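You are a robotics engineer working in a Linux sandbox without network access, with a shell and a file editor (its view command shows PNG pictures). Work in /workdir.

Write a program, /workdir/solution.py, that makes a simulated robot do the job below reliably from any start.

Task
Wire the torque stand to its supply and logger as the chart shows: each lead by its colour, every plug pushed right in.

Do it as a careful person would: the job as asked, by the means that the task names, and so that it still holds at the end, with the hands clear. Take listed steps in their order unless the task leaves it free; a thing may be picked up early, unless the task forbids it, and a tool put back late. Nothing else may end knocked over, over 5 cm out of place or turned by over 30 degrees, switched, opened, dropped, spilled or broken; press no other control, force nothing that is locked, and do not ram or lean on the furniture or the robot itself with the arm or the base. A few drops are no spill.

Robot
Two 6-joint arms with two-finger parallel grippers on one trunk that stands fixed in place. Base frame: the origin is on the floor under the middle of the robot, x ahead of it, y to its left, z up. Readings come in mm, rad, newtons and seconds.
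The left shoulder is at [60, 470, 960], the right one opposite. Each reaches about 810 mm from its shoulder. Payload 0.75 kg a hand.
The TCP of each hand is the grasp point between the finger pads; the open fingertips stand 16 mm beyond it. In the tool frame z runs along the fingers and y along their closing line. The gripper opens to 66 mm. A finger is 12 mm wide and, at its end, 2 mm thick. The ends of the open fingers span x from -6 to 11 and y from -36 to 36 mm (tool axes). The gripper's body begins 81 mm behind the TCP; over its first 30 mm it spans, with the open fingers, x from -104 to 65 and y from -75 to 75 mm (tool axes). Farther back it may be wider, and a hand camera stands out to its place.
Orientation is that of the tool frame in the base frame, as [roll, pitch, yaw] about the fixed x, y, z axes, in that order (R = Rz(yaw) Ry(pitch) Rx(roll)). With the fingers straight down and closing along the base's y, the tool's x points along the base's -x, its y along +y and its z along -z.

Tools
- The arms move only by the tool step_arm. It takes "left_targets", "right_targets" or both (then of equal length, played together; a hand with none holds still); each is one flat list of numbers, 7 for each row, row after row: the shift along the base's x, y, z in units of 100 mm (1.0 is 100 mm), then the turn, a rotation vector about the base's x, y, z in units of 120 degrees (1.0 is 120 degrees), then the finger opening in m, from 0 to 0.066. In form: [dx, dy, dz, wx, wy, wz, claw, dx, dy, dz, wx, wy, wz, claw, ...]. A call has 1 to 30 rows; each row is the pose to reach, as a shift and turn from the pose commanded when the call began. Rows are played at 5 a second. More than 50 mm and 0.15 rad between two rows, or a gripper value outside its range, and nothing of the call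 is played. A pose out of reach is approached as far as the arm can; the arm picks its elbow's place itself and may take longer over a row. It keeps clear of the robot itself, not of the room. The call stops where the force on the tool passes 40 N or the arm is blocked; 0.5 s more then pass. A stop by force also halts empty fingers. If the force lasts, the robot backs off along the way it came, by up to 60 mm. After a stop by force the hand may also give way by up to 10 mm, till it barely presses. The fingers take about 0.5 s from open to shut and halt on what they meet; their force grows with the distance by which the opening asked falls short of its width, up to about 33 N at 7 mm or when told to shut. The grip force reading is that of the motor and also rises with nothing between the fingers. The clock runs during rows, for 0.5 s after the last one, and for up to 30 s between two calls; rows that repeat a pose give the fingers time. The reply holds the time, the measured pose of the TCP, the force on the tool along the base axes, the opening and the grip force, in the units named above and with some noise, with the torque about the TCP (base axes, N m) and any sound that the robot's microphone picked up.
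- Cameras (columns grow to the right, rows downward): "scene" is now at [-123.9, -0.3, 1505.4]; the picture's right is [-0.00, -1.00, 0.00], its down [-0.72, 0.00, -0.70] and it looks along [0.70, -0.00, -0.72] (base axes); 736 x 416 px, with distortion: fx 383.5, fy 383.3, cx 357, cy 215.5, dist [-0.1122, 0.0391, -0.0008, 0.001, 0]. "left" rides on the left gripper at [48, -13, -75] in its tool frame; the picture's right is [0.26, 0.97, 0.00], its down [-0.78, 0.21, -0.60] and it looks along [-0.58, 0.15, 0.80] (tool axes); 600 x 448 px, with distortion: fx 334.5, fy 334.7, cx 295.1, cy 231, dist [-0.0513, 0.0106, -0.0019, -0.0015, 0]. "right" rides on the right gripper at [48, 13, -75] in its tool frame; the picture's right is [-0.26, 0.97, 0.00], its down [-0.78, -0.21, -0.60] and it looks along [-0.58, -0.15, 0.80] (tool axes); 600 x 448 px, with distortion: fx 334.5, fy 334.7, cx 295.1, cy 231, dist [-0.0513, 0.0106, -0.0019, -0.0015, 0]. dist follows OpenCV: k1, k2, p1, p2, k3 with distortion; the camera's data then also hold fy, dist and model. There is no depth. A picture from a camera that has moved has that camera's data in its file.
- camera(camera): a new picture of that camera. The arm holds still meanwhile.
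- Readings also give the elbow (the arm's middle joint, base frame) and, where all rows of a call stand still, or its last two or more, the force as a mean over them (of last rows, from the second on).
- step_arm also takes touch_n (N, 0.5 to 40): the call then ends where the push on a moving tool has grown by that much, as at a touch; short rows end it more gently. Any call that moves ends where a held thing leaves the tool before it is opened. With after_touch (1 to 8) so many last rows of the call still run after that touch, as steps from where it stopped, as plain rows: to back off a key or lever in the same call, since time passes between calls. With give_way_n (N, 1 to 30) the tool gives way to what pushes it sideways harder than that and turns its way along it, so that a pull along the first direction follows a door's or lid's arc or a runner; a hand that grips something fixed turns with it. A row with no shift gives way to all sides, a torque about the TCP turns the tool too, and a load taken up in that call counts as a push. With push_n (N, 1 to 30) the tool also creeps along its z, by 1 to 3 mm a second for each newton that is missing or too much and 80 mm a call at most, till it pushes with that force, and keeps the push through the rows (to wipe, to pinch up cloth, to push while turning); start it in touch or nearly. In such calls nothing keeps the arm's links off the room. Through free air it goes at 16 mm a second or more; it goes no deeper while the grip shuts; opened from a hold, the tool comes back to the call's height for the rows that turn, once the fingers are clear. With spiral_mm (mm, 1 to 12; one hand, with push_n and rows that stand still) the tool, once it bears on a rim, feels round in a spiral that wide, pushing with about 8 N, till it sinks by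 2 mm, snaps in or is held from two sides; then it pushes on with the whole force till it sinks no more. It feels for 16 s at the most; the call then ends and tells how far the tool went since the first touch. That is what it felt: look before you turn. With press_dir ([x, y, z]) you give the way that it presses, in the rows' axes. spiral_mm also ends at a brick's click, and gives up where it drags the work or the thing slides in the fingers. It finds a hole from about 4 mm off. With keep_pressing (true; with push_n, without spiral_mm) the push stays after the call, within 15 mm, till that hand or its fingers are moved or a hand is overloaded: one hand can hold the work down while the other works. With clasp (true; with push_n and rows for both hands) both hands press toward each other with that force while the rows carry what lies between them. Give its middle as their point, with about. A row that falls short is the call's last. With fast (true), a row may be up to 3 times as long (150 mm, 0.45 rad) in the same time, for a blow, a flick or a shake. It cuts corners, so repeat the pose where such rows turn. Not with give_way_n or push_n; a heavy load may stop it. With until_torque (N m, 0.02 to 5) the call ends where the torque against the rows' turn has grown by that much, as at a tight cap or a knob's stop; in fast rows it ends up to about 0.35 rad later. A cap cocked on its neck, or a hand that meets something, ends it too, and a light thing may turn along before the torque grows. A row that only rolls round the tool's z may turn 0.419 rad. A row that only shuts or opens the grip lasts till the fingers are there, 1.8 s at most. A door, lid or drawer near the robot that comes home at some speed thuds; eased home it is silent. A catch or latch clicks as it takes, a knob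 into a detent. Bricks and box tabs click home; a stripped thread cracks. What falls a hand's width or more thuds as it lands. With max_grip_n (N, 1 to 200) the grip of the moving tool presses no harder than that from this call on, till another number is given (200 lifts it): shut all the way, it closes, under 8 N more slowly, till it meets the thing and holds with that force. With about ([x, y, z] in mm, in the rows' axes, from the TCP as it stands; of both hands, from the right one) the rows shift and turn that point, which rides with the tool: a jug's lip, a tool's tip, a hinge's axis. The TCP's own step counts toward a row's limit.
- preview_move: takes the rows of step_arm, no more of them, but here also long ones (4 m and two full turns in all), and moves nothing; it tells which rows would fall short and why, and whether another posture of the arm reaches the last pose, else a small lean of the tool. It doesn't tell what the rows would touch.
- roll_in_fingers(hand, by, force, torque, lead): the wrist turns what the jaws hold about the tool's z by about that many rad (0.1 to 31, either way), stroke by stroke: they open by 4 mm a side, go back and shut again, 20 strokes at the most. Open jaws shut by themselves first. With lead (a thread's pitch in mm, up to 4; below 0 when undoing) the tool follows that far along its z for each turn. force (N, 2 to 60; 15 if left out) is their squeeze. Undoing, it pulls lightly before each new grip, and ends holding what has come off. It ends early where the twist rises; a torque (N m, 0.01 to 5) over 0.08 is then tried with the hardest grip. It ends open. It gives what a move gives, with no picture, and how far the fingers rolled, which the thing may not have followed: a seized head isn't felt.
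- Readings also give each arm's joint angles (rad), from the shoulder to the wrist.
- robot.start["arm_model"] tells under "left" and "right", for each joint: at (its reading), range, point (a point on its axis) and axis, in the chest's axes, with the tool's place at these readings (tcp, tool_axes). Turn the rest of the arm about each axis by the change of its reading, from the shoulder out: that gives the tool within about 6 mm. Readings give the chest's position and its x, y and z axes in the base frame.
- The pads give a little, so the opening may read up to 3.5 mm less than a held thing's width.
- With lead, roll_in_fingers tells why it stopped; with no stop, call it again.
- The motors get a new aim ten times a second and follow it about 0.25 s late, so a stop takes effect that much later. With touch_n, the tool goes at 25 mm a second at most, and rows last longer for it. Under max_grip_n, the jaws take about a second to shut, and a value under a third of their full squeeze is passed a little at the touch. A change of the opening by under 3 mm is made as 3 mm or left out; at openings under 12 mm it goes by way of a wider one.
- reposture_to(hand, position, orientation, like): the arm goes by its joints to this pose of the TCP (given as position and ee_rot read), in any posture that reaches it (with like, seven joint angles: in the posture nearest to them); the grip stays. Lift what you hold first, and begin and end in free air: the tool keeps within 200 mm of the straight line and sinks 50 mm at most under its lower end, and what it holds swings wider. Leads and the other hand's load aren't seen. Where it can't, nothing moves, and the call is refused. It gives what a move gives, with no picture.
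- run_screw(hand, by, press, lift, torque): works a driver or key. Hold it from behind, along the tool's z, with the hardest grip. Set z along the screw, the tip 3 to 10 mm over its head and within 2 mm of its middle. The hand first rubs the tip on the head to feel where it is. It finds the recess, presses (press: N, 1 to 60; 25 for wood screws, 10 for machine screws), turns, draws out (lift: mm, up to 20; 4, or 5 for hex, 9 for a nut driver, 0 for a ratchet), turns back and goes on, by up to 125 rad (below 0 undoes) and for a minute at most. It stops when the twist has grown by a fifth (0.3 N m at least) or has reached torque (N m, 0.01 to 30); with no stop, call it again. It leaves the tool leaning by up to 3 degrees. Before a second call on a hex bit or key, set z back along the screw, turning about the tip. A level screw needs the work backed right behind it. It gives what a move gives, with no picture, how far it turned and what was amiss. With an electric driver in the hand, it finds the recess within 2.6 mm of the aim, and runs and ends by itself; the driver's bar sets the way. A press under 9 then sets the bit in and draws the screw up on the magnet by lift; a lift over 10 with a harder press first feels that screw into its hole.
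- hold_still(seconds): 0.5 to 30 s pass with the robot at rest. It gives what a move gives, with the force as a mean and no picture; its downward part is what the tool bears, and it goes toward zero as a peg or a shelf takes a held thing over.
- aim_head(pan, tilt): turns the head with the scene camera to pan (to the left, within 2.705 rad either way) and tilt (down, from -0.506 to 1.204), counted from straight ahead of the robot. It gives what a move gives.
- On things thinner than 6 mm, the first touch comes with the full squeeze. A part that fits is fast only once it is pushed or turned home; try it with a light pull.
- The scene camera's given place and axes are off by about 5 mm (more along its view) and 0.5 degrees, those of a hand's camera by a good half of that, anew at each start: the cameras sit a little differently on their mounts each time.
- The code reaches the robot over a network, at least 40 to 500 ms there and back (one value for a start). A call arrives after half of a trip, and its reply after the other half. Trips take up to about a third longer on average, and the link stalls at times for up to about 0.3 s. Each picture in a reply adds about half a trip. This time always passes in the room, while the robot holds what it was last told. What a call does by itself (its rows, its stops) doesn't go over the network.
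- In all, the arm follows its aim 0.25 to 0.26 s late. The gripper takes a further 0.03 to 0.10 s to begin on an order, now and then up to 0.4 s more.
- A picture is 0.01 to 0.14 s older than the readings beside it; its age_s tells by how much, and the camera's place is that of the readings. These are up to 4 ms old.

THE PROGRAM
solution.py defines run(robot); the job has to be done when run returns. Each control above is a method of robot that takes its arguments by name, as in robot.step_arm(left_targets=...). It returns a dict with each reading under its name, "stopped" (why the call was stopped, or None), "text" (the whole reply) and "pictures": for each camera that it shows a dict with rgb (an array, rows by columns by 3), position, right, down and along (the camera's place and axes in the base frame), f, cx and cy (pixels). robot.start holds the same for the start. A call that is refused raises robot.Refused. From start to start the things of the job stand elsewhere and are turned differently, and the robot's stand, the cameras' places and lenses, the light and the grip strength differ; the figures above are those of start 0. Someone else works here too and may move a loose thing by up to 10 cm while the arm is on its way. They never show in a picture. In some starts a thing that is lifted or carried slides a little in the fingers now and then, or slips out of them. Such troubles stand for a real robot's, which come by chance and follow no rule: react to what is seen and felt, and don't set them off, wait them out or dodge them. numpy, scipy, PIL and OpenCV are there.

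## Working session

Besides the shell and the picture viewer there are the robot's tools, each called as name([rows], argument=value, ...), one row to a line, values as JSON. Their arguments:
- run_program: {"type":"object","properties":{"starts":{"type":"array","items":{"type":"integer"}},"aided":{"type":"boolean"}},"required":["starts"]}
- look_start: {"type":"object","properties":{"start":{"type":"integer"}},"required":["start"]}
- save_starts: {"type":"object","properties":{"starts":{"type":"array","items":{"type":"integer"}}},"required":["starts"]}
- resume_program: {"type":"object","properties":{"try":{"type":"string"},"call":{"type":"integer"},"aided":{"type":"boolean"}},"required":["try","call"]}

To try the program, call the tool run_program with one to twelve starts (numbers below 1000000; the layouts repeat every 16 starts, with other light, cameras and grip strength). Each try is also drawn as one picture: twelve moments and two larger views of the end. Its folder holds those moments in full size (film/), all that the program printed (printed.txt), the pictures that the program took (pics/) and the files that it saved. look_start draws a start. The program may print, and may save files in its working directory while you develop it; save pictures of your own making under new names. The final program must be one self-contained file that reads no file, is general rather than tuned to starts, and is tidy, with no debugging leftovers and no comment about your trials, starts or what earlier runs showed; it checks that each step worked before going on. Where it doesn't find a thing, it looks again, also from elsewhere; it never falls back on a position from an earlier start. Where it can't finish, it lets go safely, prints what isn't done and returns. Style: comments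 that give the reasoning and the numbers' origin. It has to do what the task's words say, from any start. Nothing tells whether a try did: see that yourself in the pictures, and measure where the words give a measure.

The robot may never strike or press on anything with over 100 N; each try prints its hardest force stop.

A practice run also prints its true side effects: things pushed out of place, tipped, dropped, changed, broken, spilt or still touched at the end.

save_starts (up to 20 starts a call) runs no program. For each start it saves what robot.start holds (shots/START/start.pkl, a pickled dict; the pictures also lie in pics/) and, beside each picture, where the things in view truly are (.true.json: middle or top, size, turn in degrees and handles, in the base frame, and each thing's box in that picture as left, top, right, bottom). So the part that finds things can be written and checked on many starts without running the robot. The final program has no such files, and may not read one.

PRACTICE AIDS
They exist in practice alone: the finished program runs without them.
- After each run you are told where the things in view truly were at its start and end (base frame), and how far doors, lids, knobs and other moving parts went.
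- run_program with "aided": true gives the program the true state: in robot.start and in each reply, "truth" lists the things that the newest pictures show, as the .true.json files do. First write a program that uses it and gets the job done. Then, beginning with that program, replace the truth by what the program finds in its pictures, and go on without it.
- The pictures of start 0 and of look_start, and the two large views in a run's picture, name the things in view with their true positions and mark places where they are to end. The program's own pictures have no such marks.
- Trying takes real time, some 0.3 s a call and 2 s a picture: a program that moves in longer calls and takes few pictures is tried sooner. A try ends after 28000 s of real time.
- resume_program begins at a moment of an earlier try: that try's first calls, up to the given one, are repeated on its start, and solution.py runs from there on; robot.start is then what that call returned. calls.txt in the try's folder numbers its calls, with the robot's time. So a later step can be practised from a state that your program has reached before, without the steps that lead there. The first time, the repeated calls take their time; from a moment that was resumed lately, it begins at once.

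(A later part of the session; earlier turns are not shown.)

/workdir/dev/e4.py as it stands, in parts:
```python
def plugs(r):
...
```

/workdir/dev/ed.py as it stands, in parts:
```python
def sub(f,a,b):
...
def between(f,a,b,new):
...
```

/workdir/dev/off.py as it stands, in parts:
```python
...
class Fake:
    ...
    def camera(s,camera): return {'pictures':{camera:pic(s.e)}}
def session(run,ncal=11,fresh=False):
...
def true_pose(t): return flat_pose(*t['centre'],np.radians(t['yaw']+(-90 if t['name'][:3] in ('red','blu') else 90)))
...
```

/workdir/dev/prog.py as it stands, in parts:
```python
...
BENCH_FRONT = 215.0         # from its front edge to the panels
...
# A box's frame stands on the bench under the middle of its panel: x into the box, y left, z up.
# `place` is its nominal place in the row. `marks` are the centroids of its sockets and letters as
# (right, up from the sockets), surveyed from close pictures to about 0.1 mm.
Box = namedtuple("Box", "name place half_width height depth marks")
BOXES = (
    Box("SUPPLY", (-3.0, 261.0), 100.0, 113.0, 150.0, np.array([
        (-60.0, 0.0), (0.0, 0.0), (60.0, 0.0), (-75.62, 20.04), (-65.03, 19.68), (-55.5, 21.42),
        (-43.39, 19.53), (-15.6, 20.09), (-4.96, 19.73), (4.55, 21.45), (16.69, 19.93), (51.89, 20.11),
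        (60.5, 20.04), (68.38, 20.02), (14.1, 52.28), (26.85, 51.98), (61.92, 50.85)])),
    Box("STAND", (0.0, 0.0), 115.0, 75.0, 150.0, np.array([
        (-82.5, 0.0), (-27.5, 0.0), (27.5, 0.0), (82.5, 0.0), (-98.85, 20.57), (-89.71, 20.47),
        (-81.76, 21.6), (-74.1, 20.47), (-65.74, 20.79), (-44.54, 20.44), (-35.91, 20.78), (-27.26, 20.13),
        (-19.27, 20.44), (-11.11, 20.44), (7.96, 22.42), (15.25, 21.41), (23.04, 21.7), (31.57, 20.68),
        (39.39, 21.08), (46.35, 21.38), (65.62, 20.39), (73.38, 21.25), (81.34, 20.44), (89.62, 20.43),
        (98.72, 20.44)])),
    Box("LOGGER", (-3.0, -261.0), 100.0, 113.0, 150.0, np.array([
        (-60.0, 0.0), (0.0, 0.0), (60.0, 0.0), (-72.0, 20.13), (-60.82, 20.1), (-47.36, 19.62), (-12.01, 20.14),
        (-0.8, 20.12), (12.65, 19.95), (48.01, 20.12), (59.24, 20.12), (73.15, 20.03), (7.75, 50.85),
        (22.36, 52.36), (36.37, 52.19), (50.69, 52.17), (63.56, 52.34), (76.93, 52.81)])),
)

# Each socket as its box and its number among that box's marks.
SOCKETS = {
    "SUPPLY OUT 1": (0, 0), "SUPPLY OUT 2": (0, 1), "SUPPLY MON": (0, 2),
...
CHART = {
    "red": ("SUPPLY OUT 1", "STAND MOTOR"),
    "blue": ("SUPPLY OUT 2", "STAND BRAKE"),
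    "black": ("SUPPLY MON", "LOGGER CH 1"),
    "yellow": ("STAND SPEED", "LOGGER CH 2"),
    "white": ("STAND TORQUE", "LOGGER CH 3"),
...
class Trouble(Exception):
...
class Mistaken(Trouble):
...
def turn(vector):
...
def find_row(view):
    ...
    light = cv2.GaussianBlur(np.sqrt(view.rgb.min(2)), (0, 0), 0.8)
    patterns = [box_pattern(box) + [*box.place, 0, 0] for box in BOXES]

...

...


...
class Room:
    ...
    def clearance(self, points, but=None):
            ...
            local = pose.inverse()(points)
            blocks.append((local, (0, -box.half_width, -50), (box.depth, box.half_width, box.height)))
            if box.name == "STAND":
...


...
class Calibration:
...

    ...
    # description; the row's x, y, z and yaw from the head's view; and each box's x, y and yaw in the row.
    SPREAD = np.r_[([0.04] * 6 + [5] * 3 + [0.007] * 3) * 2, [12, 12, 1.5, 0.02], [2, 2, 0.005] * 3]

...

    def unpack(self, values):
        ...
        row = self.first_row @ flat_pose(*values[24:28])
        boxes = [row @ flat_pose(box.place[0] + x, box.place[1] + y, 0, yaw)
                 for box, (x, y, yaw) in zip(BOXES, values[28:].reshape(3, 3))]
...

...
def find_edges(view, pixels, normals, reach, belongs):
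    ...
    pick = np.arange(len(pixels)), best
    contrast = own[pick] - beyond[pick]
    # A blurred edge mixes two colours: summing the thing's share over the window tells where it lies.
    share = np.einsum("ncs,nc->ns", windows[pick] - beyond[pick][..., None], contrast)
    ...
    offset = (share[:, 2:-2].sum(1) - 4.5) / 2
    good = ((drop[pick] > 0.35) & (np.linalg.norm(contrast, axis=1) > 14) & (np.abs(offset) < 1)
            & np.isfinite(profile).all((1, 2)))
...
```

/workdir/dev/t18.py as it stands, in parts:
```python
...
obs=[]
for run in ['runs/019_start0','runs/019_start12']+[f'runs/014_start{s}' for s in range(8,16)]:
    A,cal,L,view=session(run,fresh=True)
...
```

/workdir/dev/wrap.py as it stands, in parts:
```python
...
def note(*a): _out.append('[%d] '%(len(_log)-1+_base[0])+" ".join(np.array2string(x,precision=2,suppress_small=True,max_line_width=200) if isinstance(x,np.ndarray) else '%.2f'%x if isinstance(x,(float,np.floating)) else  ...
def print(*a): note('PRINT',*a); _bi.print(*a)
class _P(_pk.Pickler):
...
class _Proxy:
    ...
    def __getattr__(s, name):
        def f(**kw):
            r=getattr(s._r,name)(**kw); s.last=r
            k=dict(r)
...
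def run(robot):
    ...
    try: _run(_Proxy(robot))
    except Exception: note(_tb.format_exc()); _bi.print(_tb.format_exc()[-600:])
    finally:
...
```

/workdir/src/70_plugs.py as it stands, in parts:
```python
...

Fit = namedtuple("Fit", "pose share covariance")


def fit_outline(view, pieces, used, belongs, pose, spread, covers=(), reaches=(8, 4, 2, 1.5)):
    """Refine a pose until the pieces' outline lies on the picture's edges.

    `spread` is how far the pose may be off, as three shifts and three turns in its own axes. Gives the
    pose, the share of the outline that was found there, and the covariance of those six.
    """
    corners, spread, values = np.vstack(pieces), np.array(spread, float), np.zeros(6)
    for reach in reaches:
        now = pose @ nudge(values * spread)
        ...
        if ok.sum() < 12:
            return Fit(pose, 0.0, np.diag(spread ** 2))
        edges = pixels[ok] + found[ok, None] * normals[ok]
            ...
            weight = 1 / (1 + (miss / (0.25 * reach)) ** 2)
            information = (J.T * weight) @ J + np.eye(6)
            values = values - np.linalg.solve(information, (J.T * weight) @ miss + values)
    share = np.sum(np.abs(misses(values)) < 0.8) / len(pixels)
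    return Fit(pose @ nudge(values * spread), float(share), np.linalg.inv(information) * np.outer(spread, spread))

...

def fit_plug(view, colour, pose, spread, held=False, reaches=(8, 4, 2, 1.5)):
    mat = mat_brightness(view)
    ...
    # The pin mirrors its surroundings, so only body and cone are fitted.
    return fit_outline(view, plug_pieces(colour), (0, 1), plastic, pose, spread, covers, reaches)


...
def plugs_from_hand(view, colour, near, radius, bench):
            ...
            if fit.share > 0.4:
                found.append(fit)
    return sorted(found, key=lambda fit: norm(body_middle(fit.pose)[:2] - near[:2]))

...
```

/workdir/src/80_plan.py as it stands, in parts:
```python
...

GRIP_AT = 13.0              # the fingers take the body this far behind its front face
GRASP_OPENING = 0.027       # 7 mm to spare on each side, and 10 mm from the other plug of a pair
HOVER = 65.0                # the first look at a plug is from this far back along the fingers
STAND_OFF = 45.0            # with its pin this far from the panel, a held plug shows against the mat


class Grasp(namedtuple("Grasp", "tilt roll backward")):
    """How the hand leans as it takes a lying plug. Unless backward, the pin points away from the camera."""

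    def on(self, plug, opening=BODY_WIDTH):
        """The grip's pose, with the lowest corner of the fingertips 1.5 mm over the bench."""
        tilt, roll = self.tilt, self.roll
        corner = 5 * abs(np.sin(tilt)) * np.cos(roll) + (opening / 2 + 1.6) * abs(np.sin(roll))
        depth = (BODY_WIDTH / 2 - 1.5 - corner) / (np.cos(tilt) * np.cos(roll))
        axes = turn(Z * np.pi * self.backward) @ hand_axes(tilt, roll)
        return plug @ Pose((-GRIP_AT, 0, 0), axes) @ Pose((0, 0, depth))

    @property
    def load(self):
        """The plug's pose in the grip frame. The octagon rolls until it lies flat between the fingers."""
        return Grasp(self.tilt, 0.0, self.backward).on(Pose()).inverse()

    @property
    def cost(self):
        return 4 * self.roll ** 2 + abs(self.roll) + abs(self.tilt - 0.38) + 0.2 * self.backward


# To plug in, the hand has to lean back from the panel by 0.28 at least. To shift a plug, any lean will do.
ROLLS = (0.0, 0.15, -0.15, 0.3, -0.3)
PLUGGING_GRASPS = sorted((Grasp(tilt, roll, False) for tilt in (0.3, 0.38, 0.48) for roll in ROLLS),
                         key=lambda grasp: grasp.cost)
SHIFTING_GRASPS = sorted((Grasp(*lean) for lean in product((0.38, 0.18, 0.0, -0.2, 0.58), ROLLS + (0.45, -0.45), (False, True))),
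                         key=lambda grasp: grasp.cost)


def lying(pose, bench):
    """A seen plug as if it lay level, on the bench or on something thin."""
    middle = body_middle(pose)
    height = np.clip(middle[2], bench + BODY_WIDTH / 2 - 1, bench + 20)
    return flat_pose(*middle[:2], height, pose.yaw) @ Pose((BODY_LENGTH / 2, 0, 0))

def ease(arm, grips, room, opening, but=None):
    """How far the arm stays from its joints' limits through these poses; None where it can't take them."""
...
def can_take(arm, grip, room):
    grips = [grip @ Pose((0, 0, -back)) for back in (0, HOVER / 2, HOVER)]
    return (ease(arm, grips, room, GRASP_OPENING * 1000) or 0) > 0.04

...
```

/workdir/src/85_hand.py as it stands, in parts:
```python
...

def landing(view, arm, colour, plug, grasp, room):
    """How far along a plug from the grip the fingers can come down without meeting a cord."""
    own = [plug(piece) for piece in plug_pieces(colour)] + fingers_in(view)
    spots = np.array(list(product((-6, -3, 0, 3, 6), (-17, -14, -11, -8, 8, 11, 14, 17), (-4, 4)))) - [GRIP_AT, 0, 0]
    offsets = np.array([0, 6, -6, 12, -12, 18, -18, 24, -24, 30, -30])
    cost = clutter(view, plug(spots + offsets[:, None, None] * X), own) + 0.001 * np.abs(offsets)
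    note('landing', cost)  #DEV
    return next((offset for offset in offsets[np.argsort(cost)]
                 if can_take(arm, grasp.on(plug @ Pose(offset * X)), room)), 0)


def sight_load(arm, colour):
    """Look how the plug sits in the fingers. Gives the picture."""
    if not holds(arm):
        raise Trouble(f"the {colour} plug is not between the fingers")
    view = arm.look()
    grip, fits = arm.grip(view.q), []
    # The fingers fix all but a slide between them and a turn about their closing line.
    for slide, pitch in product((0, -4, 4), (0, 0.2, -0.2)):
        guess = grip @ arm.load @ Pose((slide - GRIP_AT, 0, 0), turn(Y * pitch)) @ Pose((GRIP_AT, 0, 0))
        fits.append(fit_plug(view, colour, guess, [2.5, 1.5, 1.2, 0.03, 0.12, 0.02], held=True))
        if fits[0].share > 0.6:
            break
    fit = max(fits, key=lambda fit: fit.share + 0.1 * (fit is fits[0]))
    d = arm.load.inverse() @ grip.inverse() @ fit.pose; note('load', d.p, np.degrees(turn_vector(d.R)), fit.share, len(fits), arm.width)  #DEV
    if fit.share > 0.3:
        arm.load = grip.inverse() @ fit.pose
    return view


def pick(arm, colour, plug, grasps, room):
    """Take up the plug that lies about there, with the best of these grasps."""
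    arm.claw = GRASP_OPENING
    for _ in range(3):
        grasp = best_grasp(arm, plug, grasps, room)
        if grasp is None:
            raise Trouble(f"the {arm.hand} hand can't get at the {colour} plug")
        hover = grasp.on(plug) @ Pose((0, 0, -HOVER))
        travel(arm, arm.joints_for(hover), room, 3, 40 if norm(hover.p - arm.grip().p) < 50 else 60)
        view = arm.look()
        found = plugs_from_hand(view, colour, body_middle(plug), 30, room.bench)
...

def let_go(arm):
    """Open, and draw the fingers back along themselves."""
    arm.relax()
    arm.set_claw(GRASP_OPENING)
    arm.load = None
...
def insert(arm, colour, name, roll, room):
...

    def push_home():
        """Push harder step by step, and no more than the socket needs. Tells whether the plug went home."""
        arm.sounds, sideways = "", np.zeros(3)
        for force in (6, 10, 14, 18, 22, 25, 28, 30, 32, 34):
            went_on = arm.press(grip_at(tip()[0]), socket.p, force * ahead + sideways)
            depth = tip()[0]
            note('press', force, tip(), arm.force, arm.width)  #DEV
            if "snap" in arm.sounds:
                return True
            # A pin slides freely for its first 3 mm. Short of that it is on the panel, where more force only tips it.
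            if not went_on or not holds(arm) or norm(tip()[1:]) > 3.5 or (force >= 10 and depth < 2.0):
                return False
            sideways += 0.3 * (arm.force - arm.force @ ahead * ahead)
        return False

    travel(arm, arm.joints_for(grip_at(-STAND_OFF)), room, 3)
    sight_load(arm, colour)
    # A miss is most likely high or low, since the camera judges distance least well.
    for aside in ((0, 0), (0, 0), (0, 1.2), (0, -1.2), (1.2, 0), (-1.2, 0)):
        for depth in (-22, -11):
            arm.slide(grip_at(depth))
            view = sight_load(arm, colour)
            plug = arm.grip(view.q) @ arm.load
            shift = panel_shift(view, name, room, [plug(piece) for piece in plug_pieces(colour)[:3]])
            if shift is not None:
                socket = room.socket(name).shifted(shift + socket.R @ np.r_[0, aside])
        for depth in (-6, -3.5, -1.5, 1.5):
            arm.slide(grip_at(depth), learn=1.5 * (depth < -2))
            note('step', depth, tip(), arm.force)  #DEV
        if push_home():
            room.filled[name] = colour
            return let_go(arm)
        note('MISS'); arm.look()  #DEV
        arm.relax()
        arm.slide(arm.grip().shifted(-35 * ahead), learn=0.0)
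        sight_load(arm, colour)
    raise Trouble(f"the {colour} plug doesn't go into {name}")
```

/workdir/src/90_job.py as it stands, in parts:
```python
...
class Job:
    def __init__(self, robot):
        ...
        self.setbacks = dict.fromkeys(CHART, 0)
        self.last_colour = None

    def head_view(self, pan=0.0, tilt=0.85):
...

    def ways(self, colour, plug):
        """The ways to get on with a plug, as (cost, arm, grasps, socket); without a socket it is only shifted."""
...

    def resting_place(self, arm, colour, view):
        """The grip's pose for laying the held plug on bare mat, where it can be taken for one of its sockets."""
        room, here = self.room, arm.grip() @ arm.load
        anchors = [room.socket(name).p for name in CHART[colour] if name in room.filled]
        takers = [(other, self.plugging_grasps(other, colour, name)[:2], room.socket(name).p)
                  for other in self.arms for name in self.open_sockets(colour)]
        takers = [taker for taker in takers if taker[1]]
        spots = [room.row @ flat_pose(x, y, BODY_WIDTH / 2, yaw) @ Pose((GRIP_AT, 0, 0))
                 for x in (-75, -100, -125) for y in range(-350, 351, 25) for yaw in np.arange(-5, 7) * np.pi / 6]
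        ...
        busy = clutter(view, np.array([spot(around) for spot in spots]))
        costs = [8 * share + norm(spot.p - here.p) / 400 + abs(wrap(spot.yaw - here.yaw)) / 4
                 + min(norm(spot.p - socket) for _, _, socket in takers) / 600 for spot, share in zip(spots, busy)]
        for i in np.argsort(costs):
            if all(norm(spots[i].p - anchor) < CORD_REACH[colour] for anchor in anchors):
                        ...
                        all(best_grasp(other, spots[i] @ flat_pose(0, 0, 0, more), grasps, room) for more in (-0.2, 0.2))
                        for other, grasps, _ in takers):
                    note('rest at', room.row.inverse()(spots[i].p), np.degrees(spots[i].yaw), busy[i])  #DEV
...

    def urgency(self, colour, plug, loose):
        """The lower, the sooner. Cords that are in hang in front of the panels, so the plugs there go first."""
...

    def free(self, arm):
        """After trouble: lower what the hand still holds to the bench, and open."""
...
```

```bash
cd /workdir/dev; cat > /tmp/e.py <<'EOF'
from ed import *
between('src/10_head.py',"BOXES = (","# Each socket as",'''BOXES = (
    Box("SUPPLY", 260.0, 100.0, 113.0, np.array([
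        (-60.0, 0.0), (0.0, 0.0), (60.0, 0.0), (-75.53, 20.06), (-64.89, 19.69), (-55.32, 21.39),
        (-43.21, 19.51), (-15.47, 20.07), (-4.85, 19.7), (4.73, 21.41), (16.86, 19.87), (52.01, 20.04),
        (60.61, 19.99), (68.47, 19.96), (14.24, 52.21), (26.92, 51.9), (62.07, 50.74)])),
    Box("STAND", 0.0, 113.0, 75.0, np.array([
        (-81.0, 0.0), (-27.0, 0.0), (27.0, 0.0), (81.0, 0.0), (-97.08, 20.18), (-88.1, 20.1),
        (-80.28, 21.21), (-72.78, 20.09), (-64.55, 20.39), (-43.74, 20.07), (-35.26, 20.38), (-26.77, 19.77),
        (-18.92, 20.07), (-10.88, 20.08), (7.81, 22.02), (14.96, 21.02), (22.62, 21.3), (30.99, 20.33),
        (38.66, 20.74), (45.58, 21.0), (64.41, 20.05), (72.05, 20.9), (79.93, 20.08), (88.08, 20.09),
        (96.93, 20.12)])),
    Box("LOGGER", -260.0, 100.0, 113.0, np.array([
        (-60.0, 0.0), (0.0, 0.0), (60.0, 0.0), (-72.05, 20.08), (-60.92, 20.08), (-47.5, 19.57),
        (-12.0, 20.1), (-0.81, 20.09), (12.61, 19.92), (48.07, 20.1), (59.27, 20.1), (73.08, 20.03),
        (7.71, 50.76), (22.37, 52.33), (36.39, 52.16), (50.73, 52.15), (63.59, 52.31), (76.94, 52.79)])),
)
BOX_DEPTH = 150.0

''')
sub('src/10_head.py','"name place half_width height depth marks"','"name place half_width height marks"')
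sub('src/10_head.py','`place` is its nominal place in the row.','`place` is how far left of the stand it is.')
sub('src/40_boxes.py','[*box.place, 0, 0]','[0, box.place, 0, 0]')
sub('src/45_clear.py','box.depth','BOX_DEPTH')
sub('src/50_calib.py','flat_pose(box.place[0] + x, box.place[1] + y, 0, yaw)','flat_pose(x, box.place + y, 0, yaw)')
sub('src/50_calib.py','[2, 2, 0.005] * 3','[1, 1, 0.003] * 3')
EOF
PYTHONPATH=$PYTHONPATH:. python3 /tmp/e.py; cd ..; python3 dev/build.py; rm runs/*/cal.pkl; cat > dev/t19.py <<'EOF'
from off import *
import prog,inspect,collections
src=inspect.getsource(find_edges).replace("    contrast = own[pick] - beyond[pick]\n","    windows=255*(windows/255)**GAMMA; ok=np.linalg.norm(own[pick]-beyond[pick],axis=1)>14\n    own, beyond = windows[..., :3].mean(-1), windows[..., -3:].mean(-1)\n    contrast = own[pick] - beyond[pick]\n").replace("(np.linalg.norm(contrast, axis=1) > 14)","ok")
exec(src,prog.__dict__)
for run in [f'runs/014_start{s}' for s in range(8,16)]:
    A,cal,L,view=session(run); R=collections.defaultdict(list); k=0
    for i in [i for i,e in enumerate(L) if 'target' in e[2]]:
        v=view(i); t=L[i][2]['target']; c=t['name'].split()[0]; P=true_pose(t)@Pose((19.75-PINS[c][0]/2,0,0)); P.p[2]=cal.room.bench+6.5
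        if t['centre'][2]>746.5 or v.arm.grip(v.q).p[2]>cal.room.bench+45: continue
        r=[]
        for g in (1,1.6,2.2):
            prog.GAMMA=g; f=fit_plug(v,c,P,[8,8,8,.2,.03,.1],reaches=(12,8,4,2,1.5,1.5)); r.append(body_middle(f.pose)[2]-cal.room.bench-6.5)
        R[c[:3]+v.arm.hand[0]].append(r)
    print(run[-2:],' '.join(f'{c}'+str(np.mean(r,0).round(1)).replace('  ',' ') for c,r in sorted(R.items(),key=lambda x:x[0][::-1])))
EOF
time python3 dev/t19.py
```

```text
t8 blal[-1.2 -1.8 0. ] redl[ 0.7 -0. -0.7] blul[ 0.3 -0.4 -1. ] whir[ 0.9 0. -0.6] yelr[ 0.8 -0.1 -0.8]
t9 blal[-1.3 -1.1 -0.9] redl[-0.6 -0.9 -1.3] blul[ 0. -0.5 -1. ] whir[-0.2 -0.7 -1.1] yelr[-0.6 -1.1 -1.7]
10 blal[0. 0. 0.] redl[ 0.1 -0.8 -1.2] blul[-0.1 -0.7 -1.3] whir[-1.7 -2.3 -2.5] yelr[-0.9 -1.3 -1.5]
11 blal[-1. -0.6 -0.1] redl[ 0.5 -0.3 -1. ] blul[ 0.5 -0.3 -0.9] whir[ 0.2 -0.3 -0.8] yelr[-0.1 -0.7 -1.3]
12 blal[ 1.2 0.3 -0.1] redl[0. 0. 0.] blul[0. 0. 0.] whir[-0.7 -1.5 -2. ] yelr[-1.3 -1.8 -2.1]
13 blal[-0.6 -1.2 -1. ] redl[ 0.2 -0.3 -0.9] blul[ 0.3 -0.4 -1. ] whir[-0.3 -0.8 -1.1] yelr[-0.3 -0.8 -1.4]
14 blal[-2.6 -2.1 -1.4] redl[-0.4 -1. -1.9] blul[ 0.3 -0.4 -1. ] whir[-0.2 -0.7 -1.2] yelr[-0.3 -0.9 -1.5]
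15 blal[-3. -2.6 -2.1] redl[-1.1 -1.3 -1.8] blul[-0.9 -1.5 -2. ] whir[-0.5 -1.5 -2.1] yelr[-0.1 -0.9 -1.7]
real	1m36.827s
user	2m7.169s
sys	0m0.943s
```

```bash
cd /workdir; grep '==\|PRINT\|STOP' runs/019_start12/out.txt | cut -c1-100 | tail -8; python3 dev/v.py 019_start0 1 3 0,0,490,220 61 93 112 131 237 271 019_start12 $(grep '==' runs/019_start12/out.txt | tail -3 | cut -d']' -f1 | tr -d '['); cp tmp/a.png tmp/b.png;  python3 dev/v.py 019_start12 0.55 4 0,0,600,448 895-950
```

```text
[790] PRINT no black plug where one was seen; looking again
[797] == blue left STAND BRAKE [-77.   46.    6.5] -102.00
[893] PRINT the blue plug doesn't go into STAND BRAKE; looking again
[901] == white right LOGGER CH 3 [-131.  -222.     6.5] 84.00
[995] PRINT the white plug doesn't go into LOGGER CH 3; looking again
[1000] STOPPED stopped in row 6 (right hand): the force on the tool passed its limit at 45 N (the re
[1000] PRINT the right arm was stopped: stopped in row 6 (right hand): the force on the tool passed 
[1000] PRINT not wired: SUPPLY MON, STAND MOTOR, STAND BRAKE, STAND TORQUE, LOGGER CH 3
```

View /workdir/tmp/b.png

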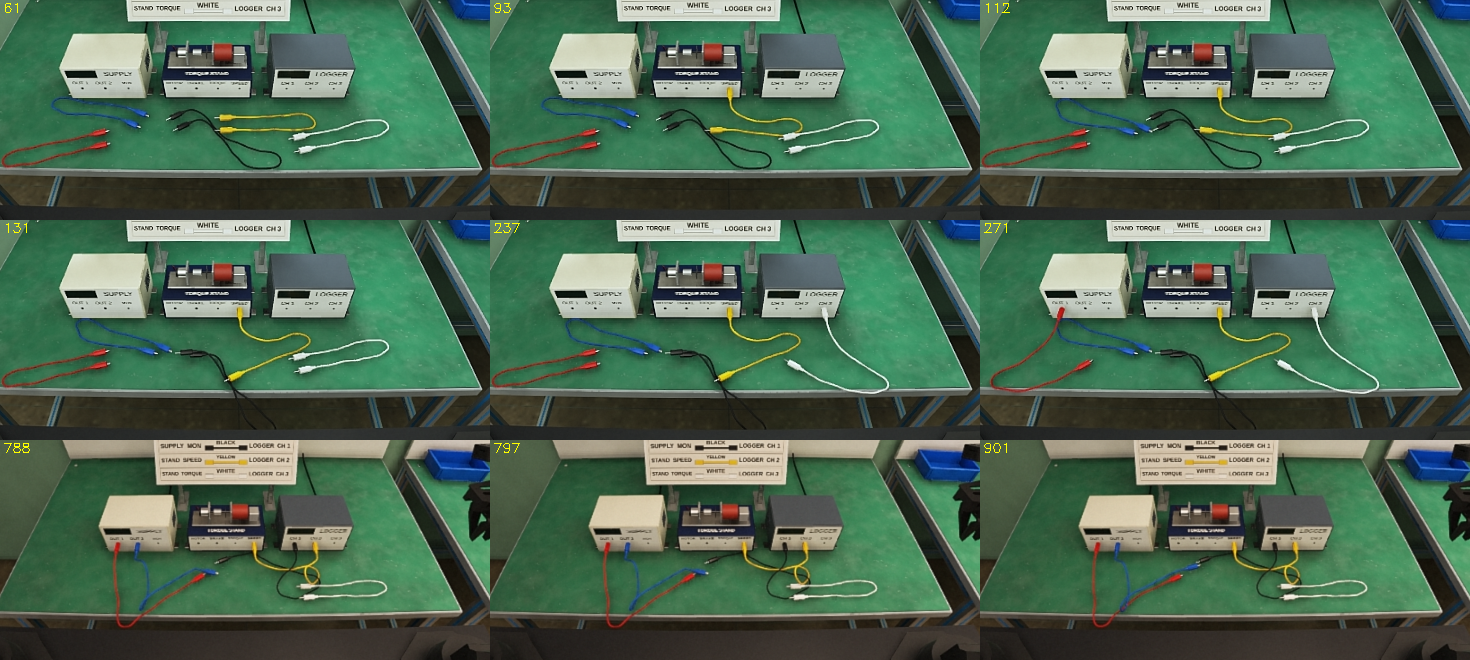

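View /workdir/tmp/a.png

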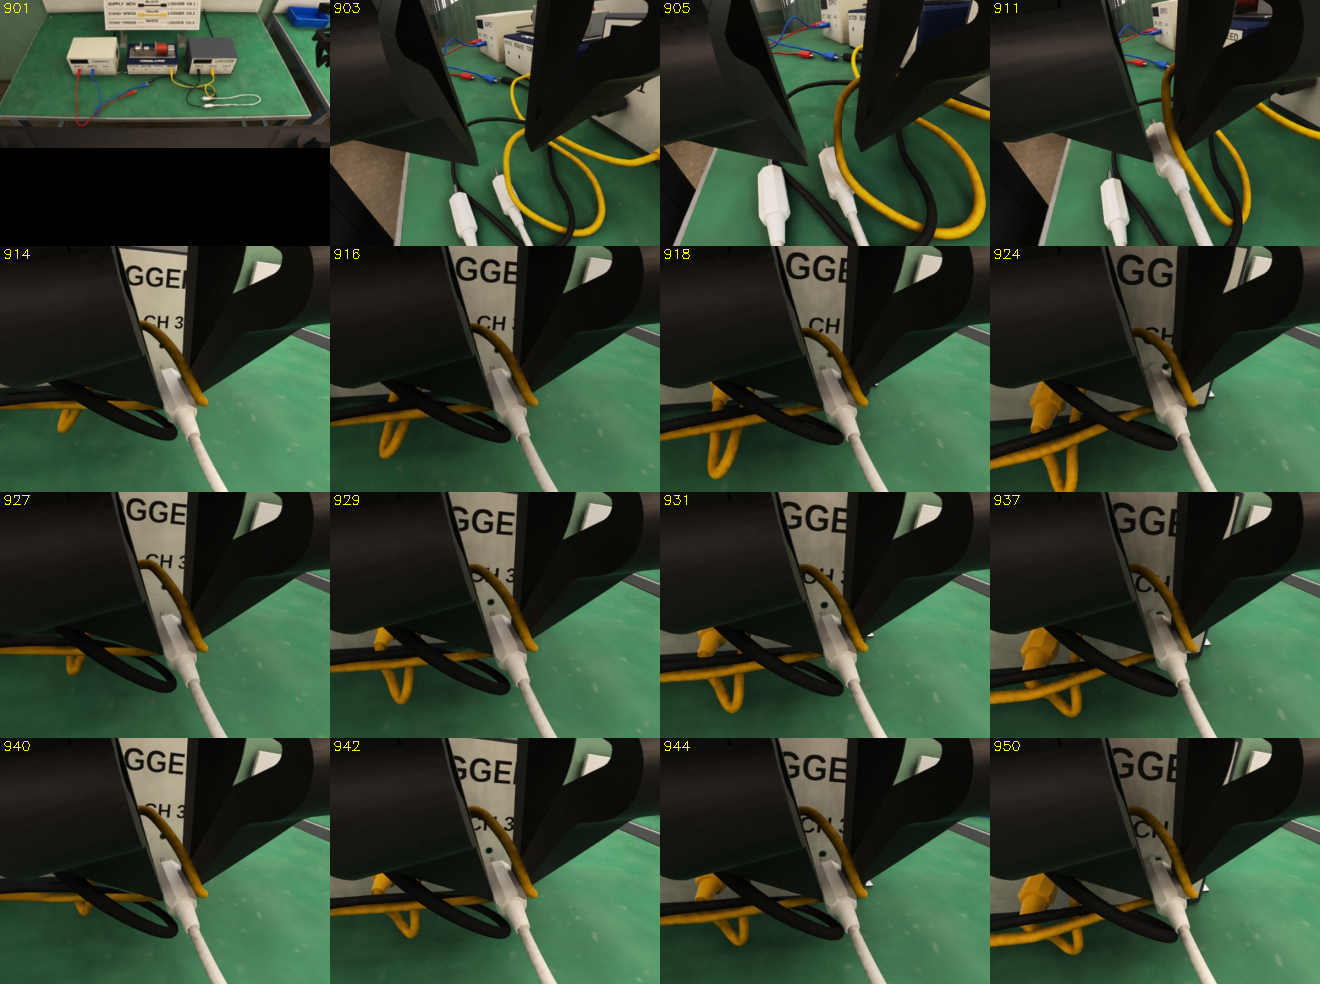

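```bash
cd /workdir/dev; cat > /tmp/e.py <<'EOF'
from ed import *
# --- fits with a range prior
sub('src/70_plugs.py','covers=(), reaches=(8, 4, 2, 1.5)):\n    """Refine','covers, reaches, keep_range):\n    """Refine')
sub('src/70_plugs.py','''    `spread` is how far the pose may be off, as three shifts and three turns in its own axes. Gives the
    pose, the share of the outline that was found there, and the covariance of those six.
    """
    corners, spread, values = np.vstack(pieces), np.array(spread, float), np.zeros(6)
''','''    `spread` is how far the pose may be off, as three shifts and three turns in its own axes. The outline
    tells the distance only by its size, and dark things look thin; `keep_range` leaves the distance as it is.
    Gives the pose and the share of the outline that was found there.
    """
    corners, spread, values = np.vstack(pieces), np.array(spread, float), np.zeros(6)
    middle = pieces[0].mean(0)
    ray = middle - pose.inverse()(view.pose.p)
    farther = np.r_[ray, np.cross(middle, ray)] / norm(ray) * spread
    prior = np.eye(6) + keep_range * np.outer(farther, farther) / 0.1 ** 2
''')
sub('src/70_plugs.py','return Fit(pose, 0.0, np.diag(spread ** 2))','return Fit(pose, 0.0)')
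sub('src/70_plugs.py','''            information = (J.T * weight) @ J + np.eye(6)
            values = values - np.linalg.solve(information, (J.T * weight) @ miss + values)
''','''            values = values - np.linalg.solve((J.T * weight) @ J + prior, (J.T * weight) @ miss + prior @ values)
''')
sub('src/70_plugs.py',', float(share), np.linalg.inv(information) * np.outer(spread, spread))',', float(share))')
sub('src/70_plugs.py','"pose share covariance"','"pose share"')
sub('src/70_plugs.py','held=False, reaches=(8, 4, 2, 1.5)):','held=False, reaches=(8, 4, 2, 1.5), keep_range=False):')
sub('src/70_plugs.py','covers, reaches)\n','covers, reaches, keep_range)\n')
sub('src/70_plugs.py','''found.append(fit)
''','''found.append(Fit(lying(fit.pose, view, bench), fit.share))
''')
open('/workdir/src/70_plugs.py','a').write('''

def lying(plug, view, bench):
    """A fitted plug, level and at the bench's distance; only one that is clearly higher lies on a cord."""
    middle, height = body_middle(plug), bench + BODY_WIDTH / 2
    if middle[2] < height + 1.8:
        middle = middle + (middle - view.pose.p) * (height - middle[2]) / (middle[2] - view.pose.p[2])
    return flat_pose(*middle, plug.yaw) @ Pose((BODY_LENGTH / 2, 0, 0))
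''')
between('src/80_plan.py','GRIP_AT =','def ease(','''GRIP_AT = 13.0              # the fingers take the body this far behind its front face
WIDE = 0.027                # an opening that lets the camera see the plug, and clears a neighbour 38 mm away
NARROW = 0.021              # 4 mm to spare on each side, and no room for a cord
HOVER = 65.0                # the first look at a plug is from this far back along the fingers
STAND_OFF = 45.0            # with its pin this far from the panel, a held plug shows against the mat


class Grasp(namedtuple("Grasp", "tilt roll skew backward")):
    """How the hand leans and turns as it takes a lying plug. Unless backward, the pin points away from the camera."""

    def on(self, plug, opening=BODY_WIDTH):
        """The grip's pose, with the lowest corner of the fingertips 0.5 mm over the bench."""
        tilt, roll = self.tilt, self.roll
        corner = 5 * abs(np.sin(tilt)) * np.cos(roll) + (opening / 2 + 1.6) * abs(np.sin(roll))
        depth = (BODY_WIDTH / 2 - 0.5 - corner) / (np.cos(tilt) * np.cos(roll))
        axes = turn(Z * (self.skew + np.pi * self.backward)) @ hand_axes(tilt, roll)
        return plug @ Pose((-GRIP_AT, 0, 0), axes) @ Pose((0, 0, depth))

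    @property
    def load(self):
        """The plug's pose in the grip frame. The shutting fingers turn and roll it until it lies flat between them."""
        return self._replace(roll=0.0, skew=0.0).on(Pose()).inverse()

    @property
    def cost(self):
        return 4 * self.roll ** 2 + abs(self.roll) + 1.5 * abs(self.skew) + abs(self.tilt - 0.38) + 0.2 * self.backward


def grasps_of(*choices):
    return sorted((Grasp(*choice) for choice in product(*choices)), key=lambda grasp: grasp.cost)


# To plug in, the hand has to lean back from the panel by 0.28 at least. To shift a plug, any lean will do.
ROLLS, SKEWS = (0.0, 0.15, -0.15, 0.3, -0.3), (0.0, 0.2, -0.2, 0.4, -0.4)
PLUGGING_GRASPS = grasps_of((0.3, 0.38, 0.48), ROLLS, SKEWS, [False])
SHIFTING_GRASPS = grasps_of((0.38, 0.15, -0.1, 0.58), ROLLS + (0.45, -0.45), (0.0, 0.4, -0.4), (False, True))


''')
sub('src/80_plan.py','GRASP_OPENING * 1000','WIDE * 1000')
between('src/85_hand.py','def landing(','def let_go(','''def landing(view, arm, colour, plug, grasp, room):
    """How far along a plug from the grip the fingers can come down without meeting a cord, and how much is in the way.

    One picture doesn't tell how high a cord is, so all of the fingers' last 32 mm of way has to look free.
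    """
    own = [plug(piece) for piece in plug_pieces(colour)] + fingers_in(view)
    swept = np.array(list(product((-5, 0, 5), (-14, -11, -8, -4, 0, 4, 8, 11, 14), np.arange(-32, 0, 5))))
    offsets = np.array([0, 6, -6, 12, -12, 18, -18, 24, -24, 30, -30])
    busy = clutter(view, np.array([grasp.on(plug @ Pose(offset * X))(swept) for offset in offsets]), own)
    note('landing', busy)  #DEV
    # Coming from the pin's side shoves a cord to the rear, where it does no harm.
    for i in np.argsort(busy + 0.0006 * np.abs(offsets) + 0.02 * (offsets < 0)):
        if can_take(arm, grasp.on(plug @ Pose(offsets[i] * X)), room):
            return offsets[i], busy[i]
    return 0, busy[0]


def sight_load(arm, colour):
    """Look how the plug sits in the fingers. Gives the picture."""
    if not holds(arm):
        raise Trouble(f"the {colour} plug is not between the fingers")
    view = arm.look()
    grip = arm.grip(view.q)
    before = grip @ arm.load
    # The fingers fix all but a slide between them and a turn about their closing line.
    fit = fit_plug(view, colour, before, [2.5, 1.5, 2.5, 0.03, 0.12, 0.02], held=True, keep_range=True)
    n = 1  #DEV
    if fit.share < 0.45 or norm((body_middle(fit.pose) - body_middle(before)) @ grip.R[:, ::2]) > 2:
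        n = 15  #DEV
        for slide, pitch in product((0, -4, 4, -8, 8), (0, 0.2, -0.2)):
            guess = before @ Pose((slide - GRIP_AT, 0, 0), turn(Y * pitch)) @ Pose((GRIP_AT, 0, 0))
            other = fit_plug(view, colour, guess, [2.5, 1.5, 0.6, 0.03, 0.12, 0.02], held=True)
            if other.share > fit.share + 0.05:
                fit = other
    d = before.inverse() @ fit.pose; note('load', d.p, np.degrees(turn_vector(d.R)), fit.share, n, arm.width)  #DEV
    if fit.share > 0.3:
        arm.load = grip.inverse() @ fit.pose
    return view


def pick(arm, colour, plug, grasps, room):
    """Take up the plug that lies about there, with the best of these grasps."""
    arm.claw = WIDE
    for _ in range(3):
        grasp = best_grasp(arm, plug, grasps, room)
        if grasp is None:
            raise Trouble(f"the {arm.hand} hand can't get at the {colour} plug")
        hover = grasp.on(plug) @ Pose((0, 0, -HOVER))
        travel(arm, arm.joints_for(hover), room, 3, 40 if norm(hover.p - arm.grip().p) < 50 else 60)
        view = arm.look()
        found = plugs_from_hand(view, colour, body_middle(plug), 30, room.bench)
        if not found:
            raise Mistaken(f"no {colour} plug where one was seen")
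        plug, before = found[0].pose, plug
        note('hover', plug.p - before.p, np.degrees(wrap(plug.yaw - before.yaw)), found[0].share, tuple(grasp))  #DEV
        if norm(plug.p - before.p) < 15 and abs(wrap(plug.yaw - before.yaw)) < 0.25 and can_take(arm, grasp.on(plug), room):
            break
    else:
        raise Trouble(f"the {colour} plug doesn't keep its place")

    offset, busy = landing(view, arm, colour, plug, grasp, room)
    arm.slide(grasp.on(plug @ Pose(offset * X)) @ Pose((0, 0, -24)))
    view = arm.look()
    fit = fit_plug(view, colour, plug, [2, 2, 1.5, 0.2, 0.06, 0.05])
    note('near', fit.pose.p - plug.p, fit.share, 'z', body_middle(fit.pose)[2] - room.bench, 'offset', offset, busy)  #DEV
    if fit.share < 0.25:
        raise Trouble(f"the {colour} plug has moved")
    plug = lying(fit.pose, view, room.bench)

    # Down beside the plug, and from a landing elsewhere along it, which shoves a crossing cord aside.
    opening = NARROW + 0.01 * abs(grasp.skew)
    arm.set_claw(opening)
    for spot in [plug @ Pose(offset * X), plug][:1 + bool(offset)]:
        if arm.feel(grasp.on(spot, opening * 1000).shifted(2 * Z)) > 5:
            raise Trouble(f"something is in the way beside the {colour} plug")
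    arm.slide(grasp.on(plug, opening * 1000), learn=0.0)
    note('down', arm.grip().p - grasp.on(plug, opening * 1000).p, arm.force)  #DEV
    if abs(grasp.roll) > 0.2:
        # A rolled hand can go deeper once its lower finger has come in.
        arm.set_claw(0.016)
        arm.slide(grasp.on(plug, 16), learn=0.0)
    arm.set_claw(SHUT)
    arm.load = Pose(arm.grip().inverse()(plug(-GRIP_AT * X)) * [1, 0, 1], grasp.load.R) @ Pose(GRIP_AT * X)
    note('shut', arm.width, arm.load.inverse().p)  #DEV
    if not holds(arm):
        raise Trouble(f"the fingers missed the {colour} plug or caught a cord with it")
    arm.slide(arm.grip() @ Pose((0, 0, -45)), learn=0.0)
    sight_load(arm, colour)


''')
sub('src/85_hand.py','arm.set_claw(GRASP_OPENING)','arm.set_claw(WIDE)')
between('src/85_hand.py','    def push_home():',None,'''    def push_home():
        """Push harder step by step, and no more than the socket needs. Gives the depths on the way, or None once home."""
        arm.sounds, sideways, depths = "", np.zeros(3), []
        for force in (6, 10, 14, 18, 21, 24, 27, 30, 32, 34):
            home = "snap" in arm.sounds
            went_on = arm.press(grip_at(tip()[0]), socket.p, force * ahead + sideways)
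            note('press', force, tip(), arm.force, arm.width)  #DEV
            if home:
                break
            depths.append(tip()[0])
            # A pin goes in 2 mm almost freely. Short of that it is on the panel, and more force is of no use.
            if not went_on or not holds(arm) or norm(tip()[1:]) > 3.5 or (force >= 14 and depths[-1] < 1.0):
                break
            sideways += socket.R @ ((0.3 * arm.force @ socket.R - tip()) * [0, 1, 1])
        return None if "snap" in arm.sounds else depths

    travel(arm, arm.joints_for(grip_at(-STAND_OFF)), room, 3)
    sight_load(arm, colour)
    for aside in (0.0, 0.0, 1.2, -1.2):
        for depth in (-22, -11):
            arm.slide(grip_at(depth))
            view = sight_load(arm, colour)
            plug = arm.grip(view.q) @ arm.load
            shift = panel_shift(view, name, room, [plug(piece) for piece in plug_pieces(colour)[:3]])
            if shift is not None:
                socket = room.socket(name).shifted(shift + aside * Z)
        for depth in (-6, -3.5, -1.5, 1.5):
            arm.slide(grip_at(depth), learn=1.5 * (depth < -2))
            note('step', depth, tip(), arm.force)  #DEV
        depths = push_home()
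        if depths is None:
            room.filled[name] = colour
            return let_go(arm)
        note('MISS'); arm.look()  #DEV
        if len(depths) > 2 and np.ptp(depths[1:5]) < 0.7:
            # The pin stood on the panel: that tells its distance, the one thing that the camera judges badly.
            ray = arm.load(pin * X) - (arm.tips.inverse() @ arm.mount).p
            arm.load = arm.load.shifted(-ray * (depths[1] - 0.2) / (ray @ arm.load.R[:, 0]))
        arm.relax()
        arm.slide(arm.grip().shifted(-(tip()[0] + 32) * ahead), learn=0.0)
    raise Trouble(f"the {colour} plug doesn't go into {name}")
''')
between('src/90_job.py','    def ways(self','    def resting_place','''    def tasks(self, colour, plugs):
        """Which plug goes to which socket. Seen from behind, the left plug takes the left socket, or the cord would loop."""
        sockets = sorted(self.open_sockets(colour), key=lambda name: self.room.socket(name).p[1])
        if len(plugs) < 2:
            return list(product(plugs, sockets))
        left = plugs[0].R[:, 1] + plugs[1].R[:, 1]
        return list(zip(sorted(plugs, key=lambda plug: plug.p @ left), sockets))

    def way(self, colour, plug, name):
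        """The best way to get on with a plug, as (cost, arm, grasps), or None. If need be, it is only shifted at first."""
        for extra, choices in ((0, lambda arm: self.plugging_grasps(arm, colour, name)), (1, lambda arm: SHIFTING_GRASPS)):
            ways = []
            for arm in self.arms:
                grasps = choices(arm)
                grasp = best_grasp(arm, plug, grasps, self.room)
                if grasp:
                    ways.append((extra + grasp.cost + norm(self.room.socket(name).p - arm.chain.points[1]) / 1000, arm, grasps))
            if ways:
                return min(ways, key=lambda way: way[0])
        return None

''')
sub('src/90_job.py','def resting_place(self, arm, colour, view):','def resting_place(self, arm, colour, name, view):')
sub('src/90_job.py','where it can be taken for one of its sockets','where it can be taken for its socket')
sub('src/90_job.py','''[room.socket(name).p for name in CHART[colour] if name in room.filled]''','''[room.socket(other).p for other in CHART[colour] if other in room.filled]''')
sub('src/90_job.py','''        takers = [(other, self.plugging_grasps(other, colour, name)[:2], room.socket(name).p)
                  for other in self.arms for name in self.open_sockets(colour)]
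        takers = [taker for taker in takers if taker[1]]
''','''        takers = [(other, self.plugging_grasps(other, colour, name)[:3]) for other in self.arms]
''')
sub('src/90_job.py','''        costs = [8 * share + norm(spot.p - here.p) / 400 + abs(wrap(spot.yaw - here.yaw)) / 4
                 + min(norm(spot.p - socket) for _, _, socket in takers) / 600 for spot, share in zip(spots, busy)]
''','''        # The cord is stiff: drawn along it follows, but pushed back it shoves its loop about.
        costs = [15 * share + norm(spot.p - here.p) / 400 + abs(wrap(spot.yaw - here.yaw)) / 4
                 + max(0, (here.p - spot.p) @ here.R[:, 0]) / 100 + norm(spot.p - room.socket(name).p) / 600
                 for spot, share in zip(spots, busy)]
''')
sub('src/90_job.py','for other, grasps, _ in takers','for other, grasps in takers')
between('src/90_job.py','    def urgency(','    def free(','''    def harm(self, plug, name, loose):
        """How much the cord from this socket would lie over the plugs that are still out."""
        local = self.room.row.inverse()
        own, other = (local(self.room.socket(which).p)[1] for which in
                      sorted(next(pair for pair in CHART.values() if name in pair), key=lambda which: which != name))
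        # It leaves the plug straight and then bends toward its other end. Near the panel it is in the air, which is worst.
        cord = np.array([(-20 - 13 * i, own + np.sign(other - own) * 0.4 * i * i) for i in range(12)])
        middles = [local(body_middle(pose))[:2] for plugs in loose.values() for pose in plugs if pose is not plug]
        return sum(((1 - ramp(np.linalg.norm(cord - middle, axis=1), 20, 55)) * np.linspace(1.5, 0.5, 12)).max()
                   for middle in middles)

    def one_plug(self):
        """Look over the bench and get on with one plug. Tells whether there was one to get on with."""
        for pan, tilt in ((0.0, 0.85), (0.25, 1.0), (-0.25, 1.0)):
            view = self.head_view(pan, tilt)
            loose = {colour: self.loose_plugs(view, colour) for colour in CHART
                     if self.open_sockets(colour) and self.setbacks[colour] < 8}
            options = []
            for colour in loose:
                for plug, name in self.tasks(colour, loose[colour]):
                    way = self.way(colour, plug, name)
                    where = self.room.row.inverse()(body_middle(plug))
                    note(' ', colour, where[:2], '%.0f' % np.degrees(plug.yaw), name, way and '%.2f %s' % (way[0], way[1].hand), self.harm(plug, name, loose))  #DEV
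                    if way:
                        # A plug near the bench's edge could be swept off, and a lead once begun is best finished.
                        haste = ramp(-where[0], BENCH_FRONT - 70, BENCH_FRONT - 20) + 0.5 * (len(self.open_sockets(colour)) == 1)
                        cost = self.harm(plug, name, loose) + 0.3 * way[0] - haste + 0.7 * self.setbacks[colour]
                        options.append((cost, colour, plug, name, *way[1:]))
            if options:
                self.handle(*min(options, key=lambda option: option[0])[1:], view)
                return True
        return False

    def handle(self, colour, plug, name, arm, grasps, view):
        note('==', colour, arm.hand, name, self.room.row.inverse()(body_middle(plug)), np.degrees(plug.yaw))  #DEV
        try:
            pick(arm, colour, plug, grasps, self.room)
            roll = roll_to_plug(arm, arm.load, colour, name, self.room)
            checkpoint(self, 'held')  #DEV
            if roll is None:
                self.setbacks[colour] += 0.1
                put_down(arm, self.resting_place(arm, colour, name, view), self.room)
            else:
                insert(arm, colour, name, roll, self.room)
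                arm.look()  #DEV
        except Trouble as trouble:
            print(f"{trouble}; looking again")
            self.setbacks[colour] += 1
            if isinstance(trouble, Mistaken):
                self.mistakes.append((colour, body_middle(plug)))
            self.free(arm)
        park(arm, self.room)

''')
sub('src/90_job.py','        self.last_colour = None\n','')
sub('dev/wrap.py',"def print(*a): note('PRINT',*a); _bi.print(*a)","""class _Enough(BaseException): pass
def print(*a):
    note('PRINT',*a)
    if 'again' not in str(a): _bi.print(*a)
    elif sum('again' in l for l in _out)>=_MAXT: raise _Enough()
_MAXT=globals().get('_MAXT',4)""")
sub('dev/wrap.py',"    except Exception:","    except _Enough: _bi.print('dev: stopped after troubles')\n    except Exception:")
sub('dev/wrap.py',"            r=getattr(s._r,name)(**kw)","            if len(_log)>900: raise _Enough()\n            r=getattr(s._r,name)(**kw)")
EOF
PYTHONPATH=$PYTHONPATH:. python3 /tmp/e.py; cd ..; python3 dev/build.py dev; cat > dev/t20.py <<'EOF'
# planner dry run on the 16 first scenes
from sc import *
import time
L=load('runs/014_start8')
for s,v,T in scenes():
    st=L[0][2]; job=Job(Fake(st)); row=find_row(v); job.room=Room([row@Pose((0,b.place,0)) for b in BOXES]); t=time.time()
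    loose={c:job.loose_plugs(v,c) for c in CHART}; out=[]
    for c in loose:
        for p,n in job.tasks(c,loose[c]):
            w=job.way(c,p,n); out.append(n.split(' ',1)[1].replace(' ','')+':'+('NONE' if not w else w[1].hand[0]+('SHIFT' if w[2] is SHIFTING_GRASPS else '')+'%.1f'%best_grasp(w[1],p,w[2],job.room).cost))
    print(s,row.p[:2],*out,'%.0fs'%(time.time()-t))
EOF
python3 dev/t20.py
```

```text
0 [533.  52.] MOTOR:l0.0 OUT1:l0.0 BRAKE:l0.2 OUT2:l1.3 CH1:lSHIFT0.2 MON:l0.6 CH2:r0.0 SPEED:r0.0 CH3:r0.0 TORQUE:r0.0 4s
1 [477.   0.] MOTOR:l0.0 OUT1:l0.0 BRAKE:l0.2 OUT2:l1.3 CH1:r0.1 MON:l0.3 CH2:r1.3 SPEED:r0.2 CH3:r0.0 TORQUE:r0.0 4s
2 [519. 102.] MOTOR:l0.0 OUT1:l0.0 BRAKE:l0.7 OUT2:lSHIFT1.0 CH1:lSHIFT0.2 MON:l0.0 CH2:r0.2 SPEED:r0.0 CH3:r0.0 TORQUE:rSHIFT0.0 4s
3 [487. -48.] MOTOR:l0.0 OUT1:l0.0 BRAKE:l0.0 OUT2:l0.0 CH1:r0.0 MON:l0.2 CH2:rSHIFT0.2 SPEED:r0.3 CH3:r0.0 TORQUE:r0.0 4s
4 [482.  48.] MOTOR:l0.0 OUT1:l0.0 BRAKE:l0.2 OUT2:lSHIFT1.7 CH1:lSHIFT0.0 MON:l0.0 CH2:r1.3 SPEED:r0.1 CH3:r0.0 TORQUE:r0.0 4s
5 [523. -53.] MOTOR:l0.0 OUT1:l0.0 BRAKE:l0.0 OUT2:l0.2 CH1:r0.0 MON:l1.3 CH2:r0.7 SPEED:r0.1 CH3:r1.3 TORQUE:r0.2 4s
6 [522.  -5.] MOTOR:l0.0 OUT1:l0.0 BRAKE:l0.0 OUT2:l0.1 CH1:lSHIFT0.0 MON:l0.0 CH2:r0.4 SPEED:r0.0 CH3:r0.0 TORQUE:r0.0 4s
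7 [426.  50.] MOTOR:l0.2 OUT1:l0.0 BRAKE:l0.2 OUT2:lSHIFT0.2 CH1:lSHIFT0.0 MON:l0.0 CH2:r0.6 SPEED:r0.1 CH3:r0.0 TORQUE:r0.0 4s
8 [517.   3.] MOTOR:l0.0 OUT1:l0.0 BRAKE:l0.0 OUT2:l0.7 CH1:r0.5 MON:lSHIFT0.2 CH2:r0.2 SPEED:r0.0 CH3:r0.0 TORQUE:r0.0 4s
9 [481.  96.] MOTOR:l0.0 OUT1:l0.0 BRAKE:l0.5 OUT2:lSHIFT1.5 CH1:lSHIFT0.0 MON:l0.0 CH2:r1.3 SPEED:r0.2 CH3:r0.0 TORQUE:r0.0 4s
10 [488.  -3.] MOTOR:l0.0 OUT1:l0.0 BRAKE:l0.0 OUT2:l0.6 CH1:r0.0 MON:l0.0 CH2:r0.0 SPEED:r0.0 CH3:r0.0 TORQUE:r0.0 4s
11 [414.   6.] MOTOR:l0.2 OUT1:l0.0 BRAKE:l0.1 OUT2:l0.6 CH1:lSHIFT0.0 MON:l0.0 CH2:r0.8 SPEED:r0.0 CH3:r0.0 TORQUE:r0.2 5s
12 [482.   4.] MOTOR:l0.0 OUT1:l0.0 BRAKE:l0.5 OUT2:lSHIFT0.6 CH1:r0.0 MON:l0.6 CH2:r0.0 SPEED:r0.0 CH3:r0.0 TORQUE:r0.0 4s
13 [542. -40.] MOTOR:l0.0 OUT1:l0.0 BRAKE:l0.0 OUT2:l0.2 CH1:lSHIFT0.0 MON:l0.2 CH2:r0.2 SPEED:r0.0 CH3:r0.0 TORQUE:r0.0 4s
14 [474.  -6.] MOTOR:l0.0 OUT1:l0.0 BRAKE:l0.2 OUT2:l1.3 CH1:lSHIFT0.0 MON:l0.0 CH2:rSHIFT0.2 SPEED:r0.3 CH3:r0.0 TORQUE:r0.0 4s
15 [474.  -8.] MOTOR:l0.0 OUT1:l0.0 BRAKE:l0.2 OUT2:l1.3 CH1:r0.0 MON:l0.1 CH2:r0.0 SPEED:r0.0 CH3:r0.0 TORQUE:r0.0 4s
```

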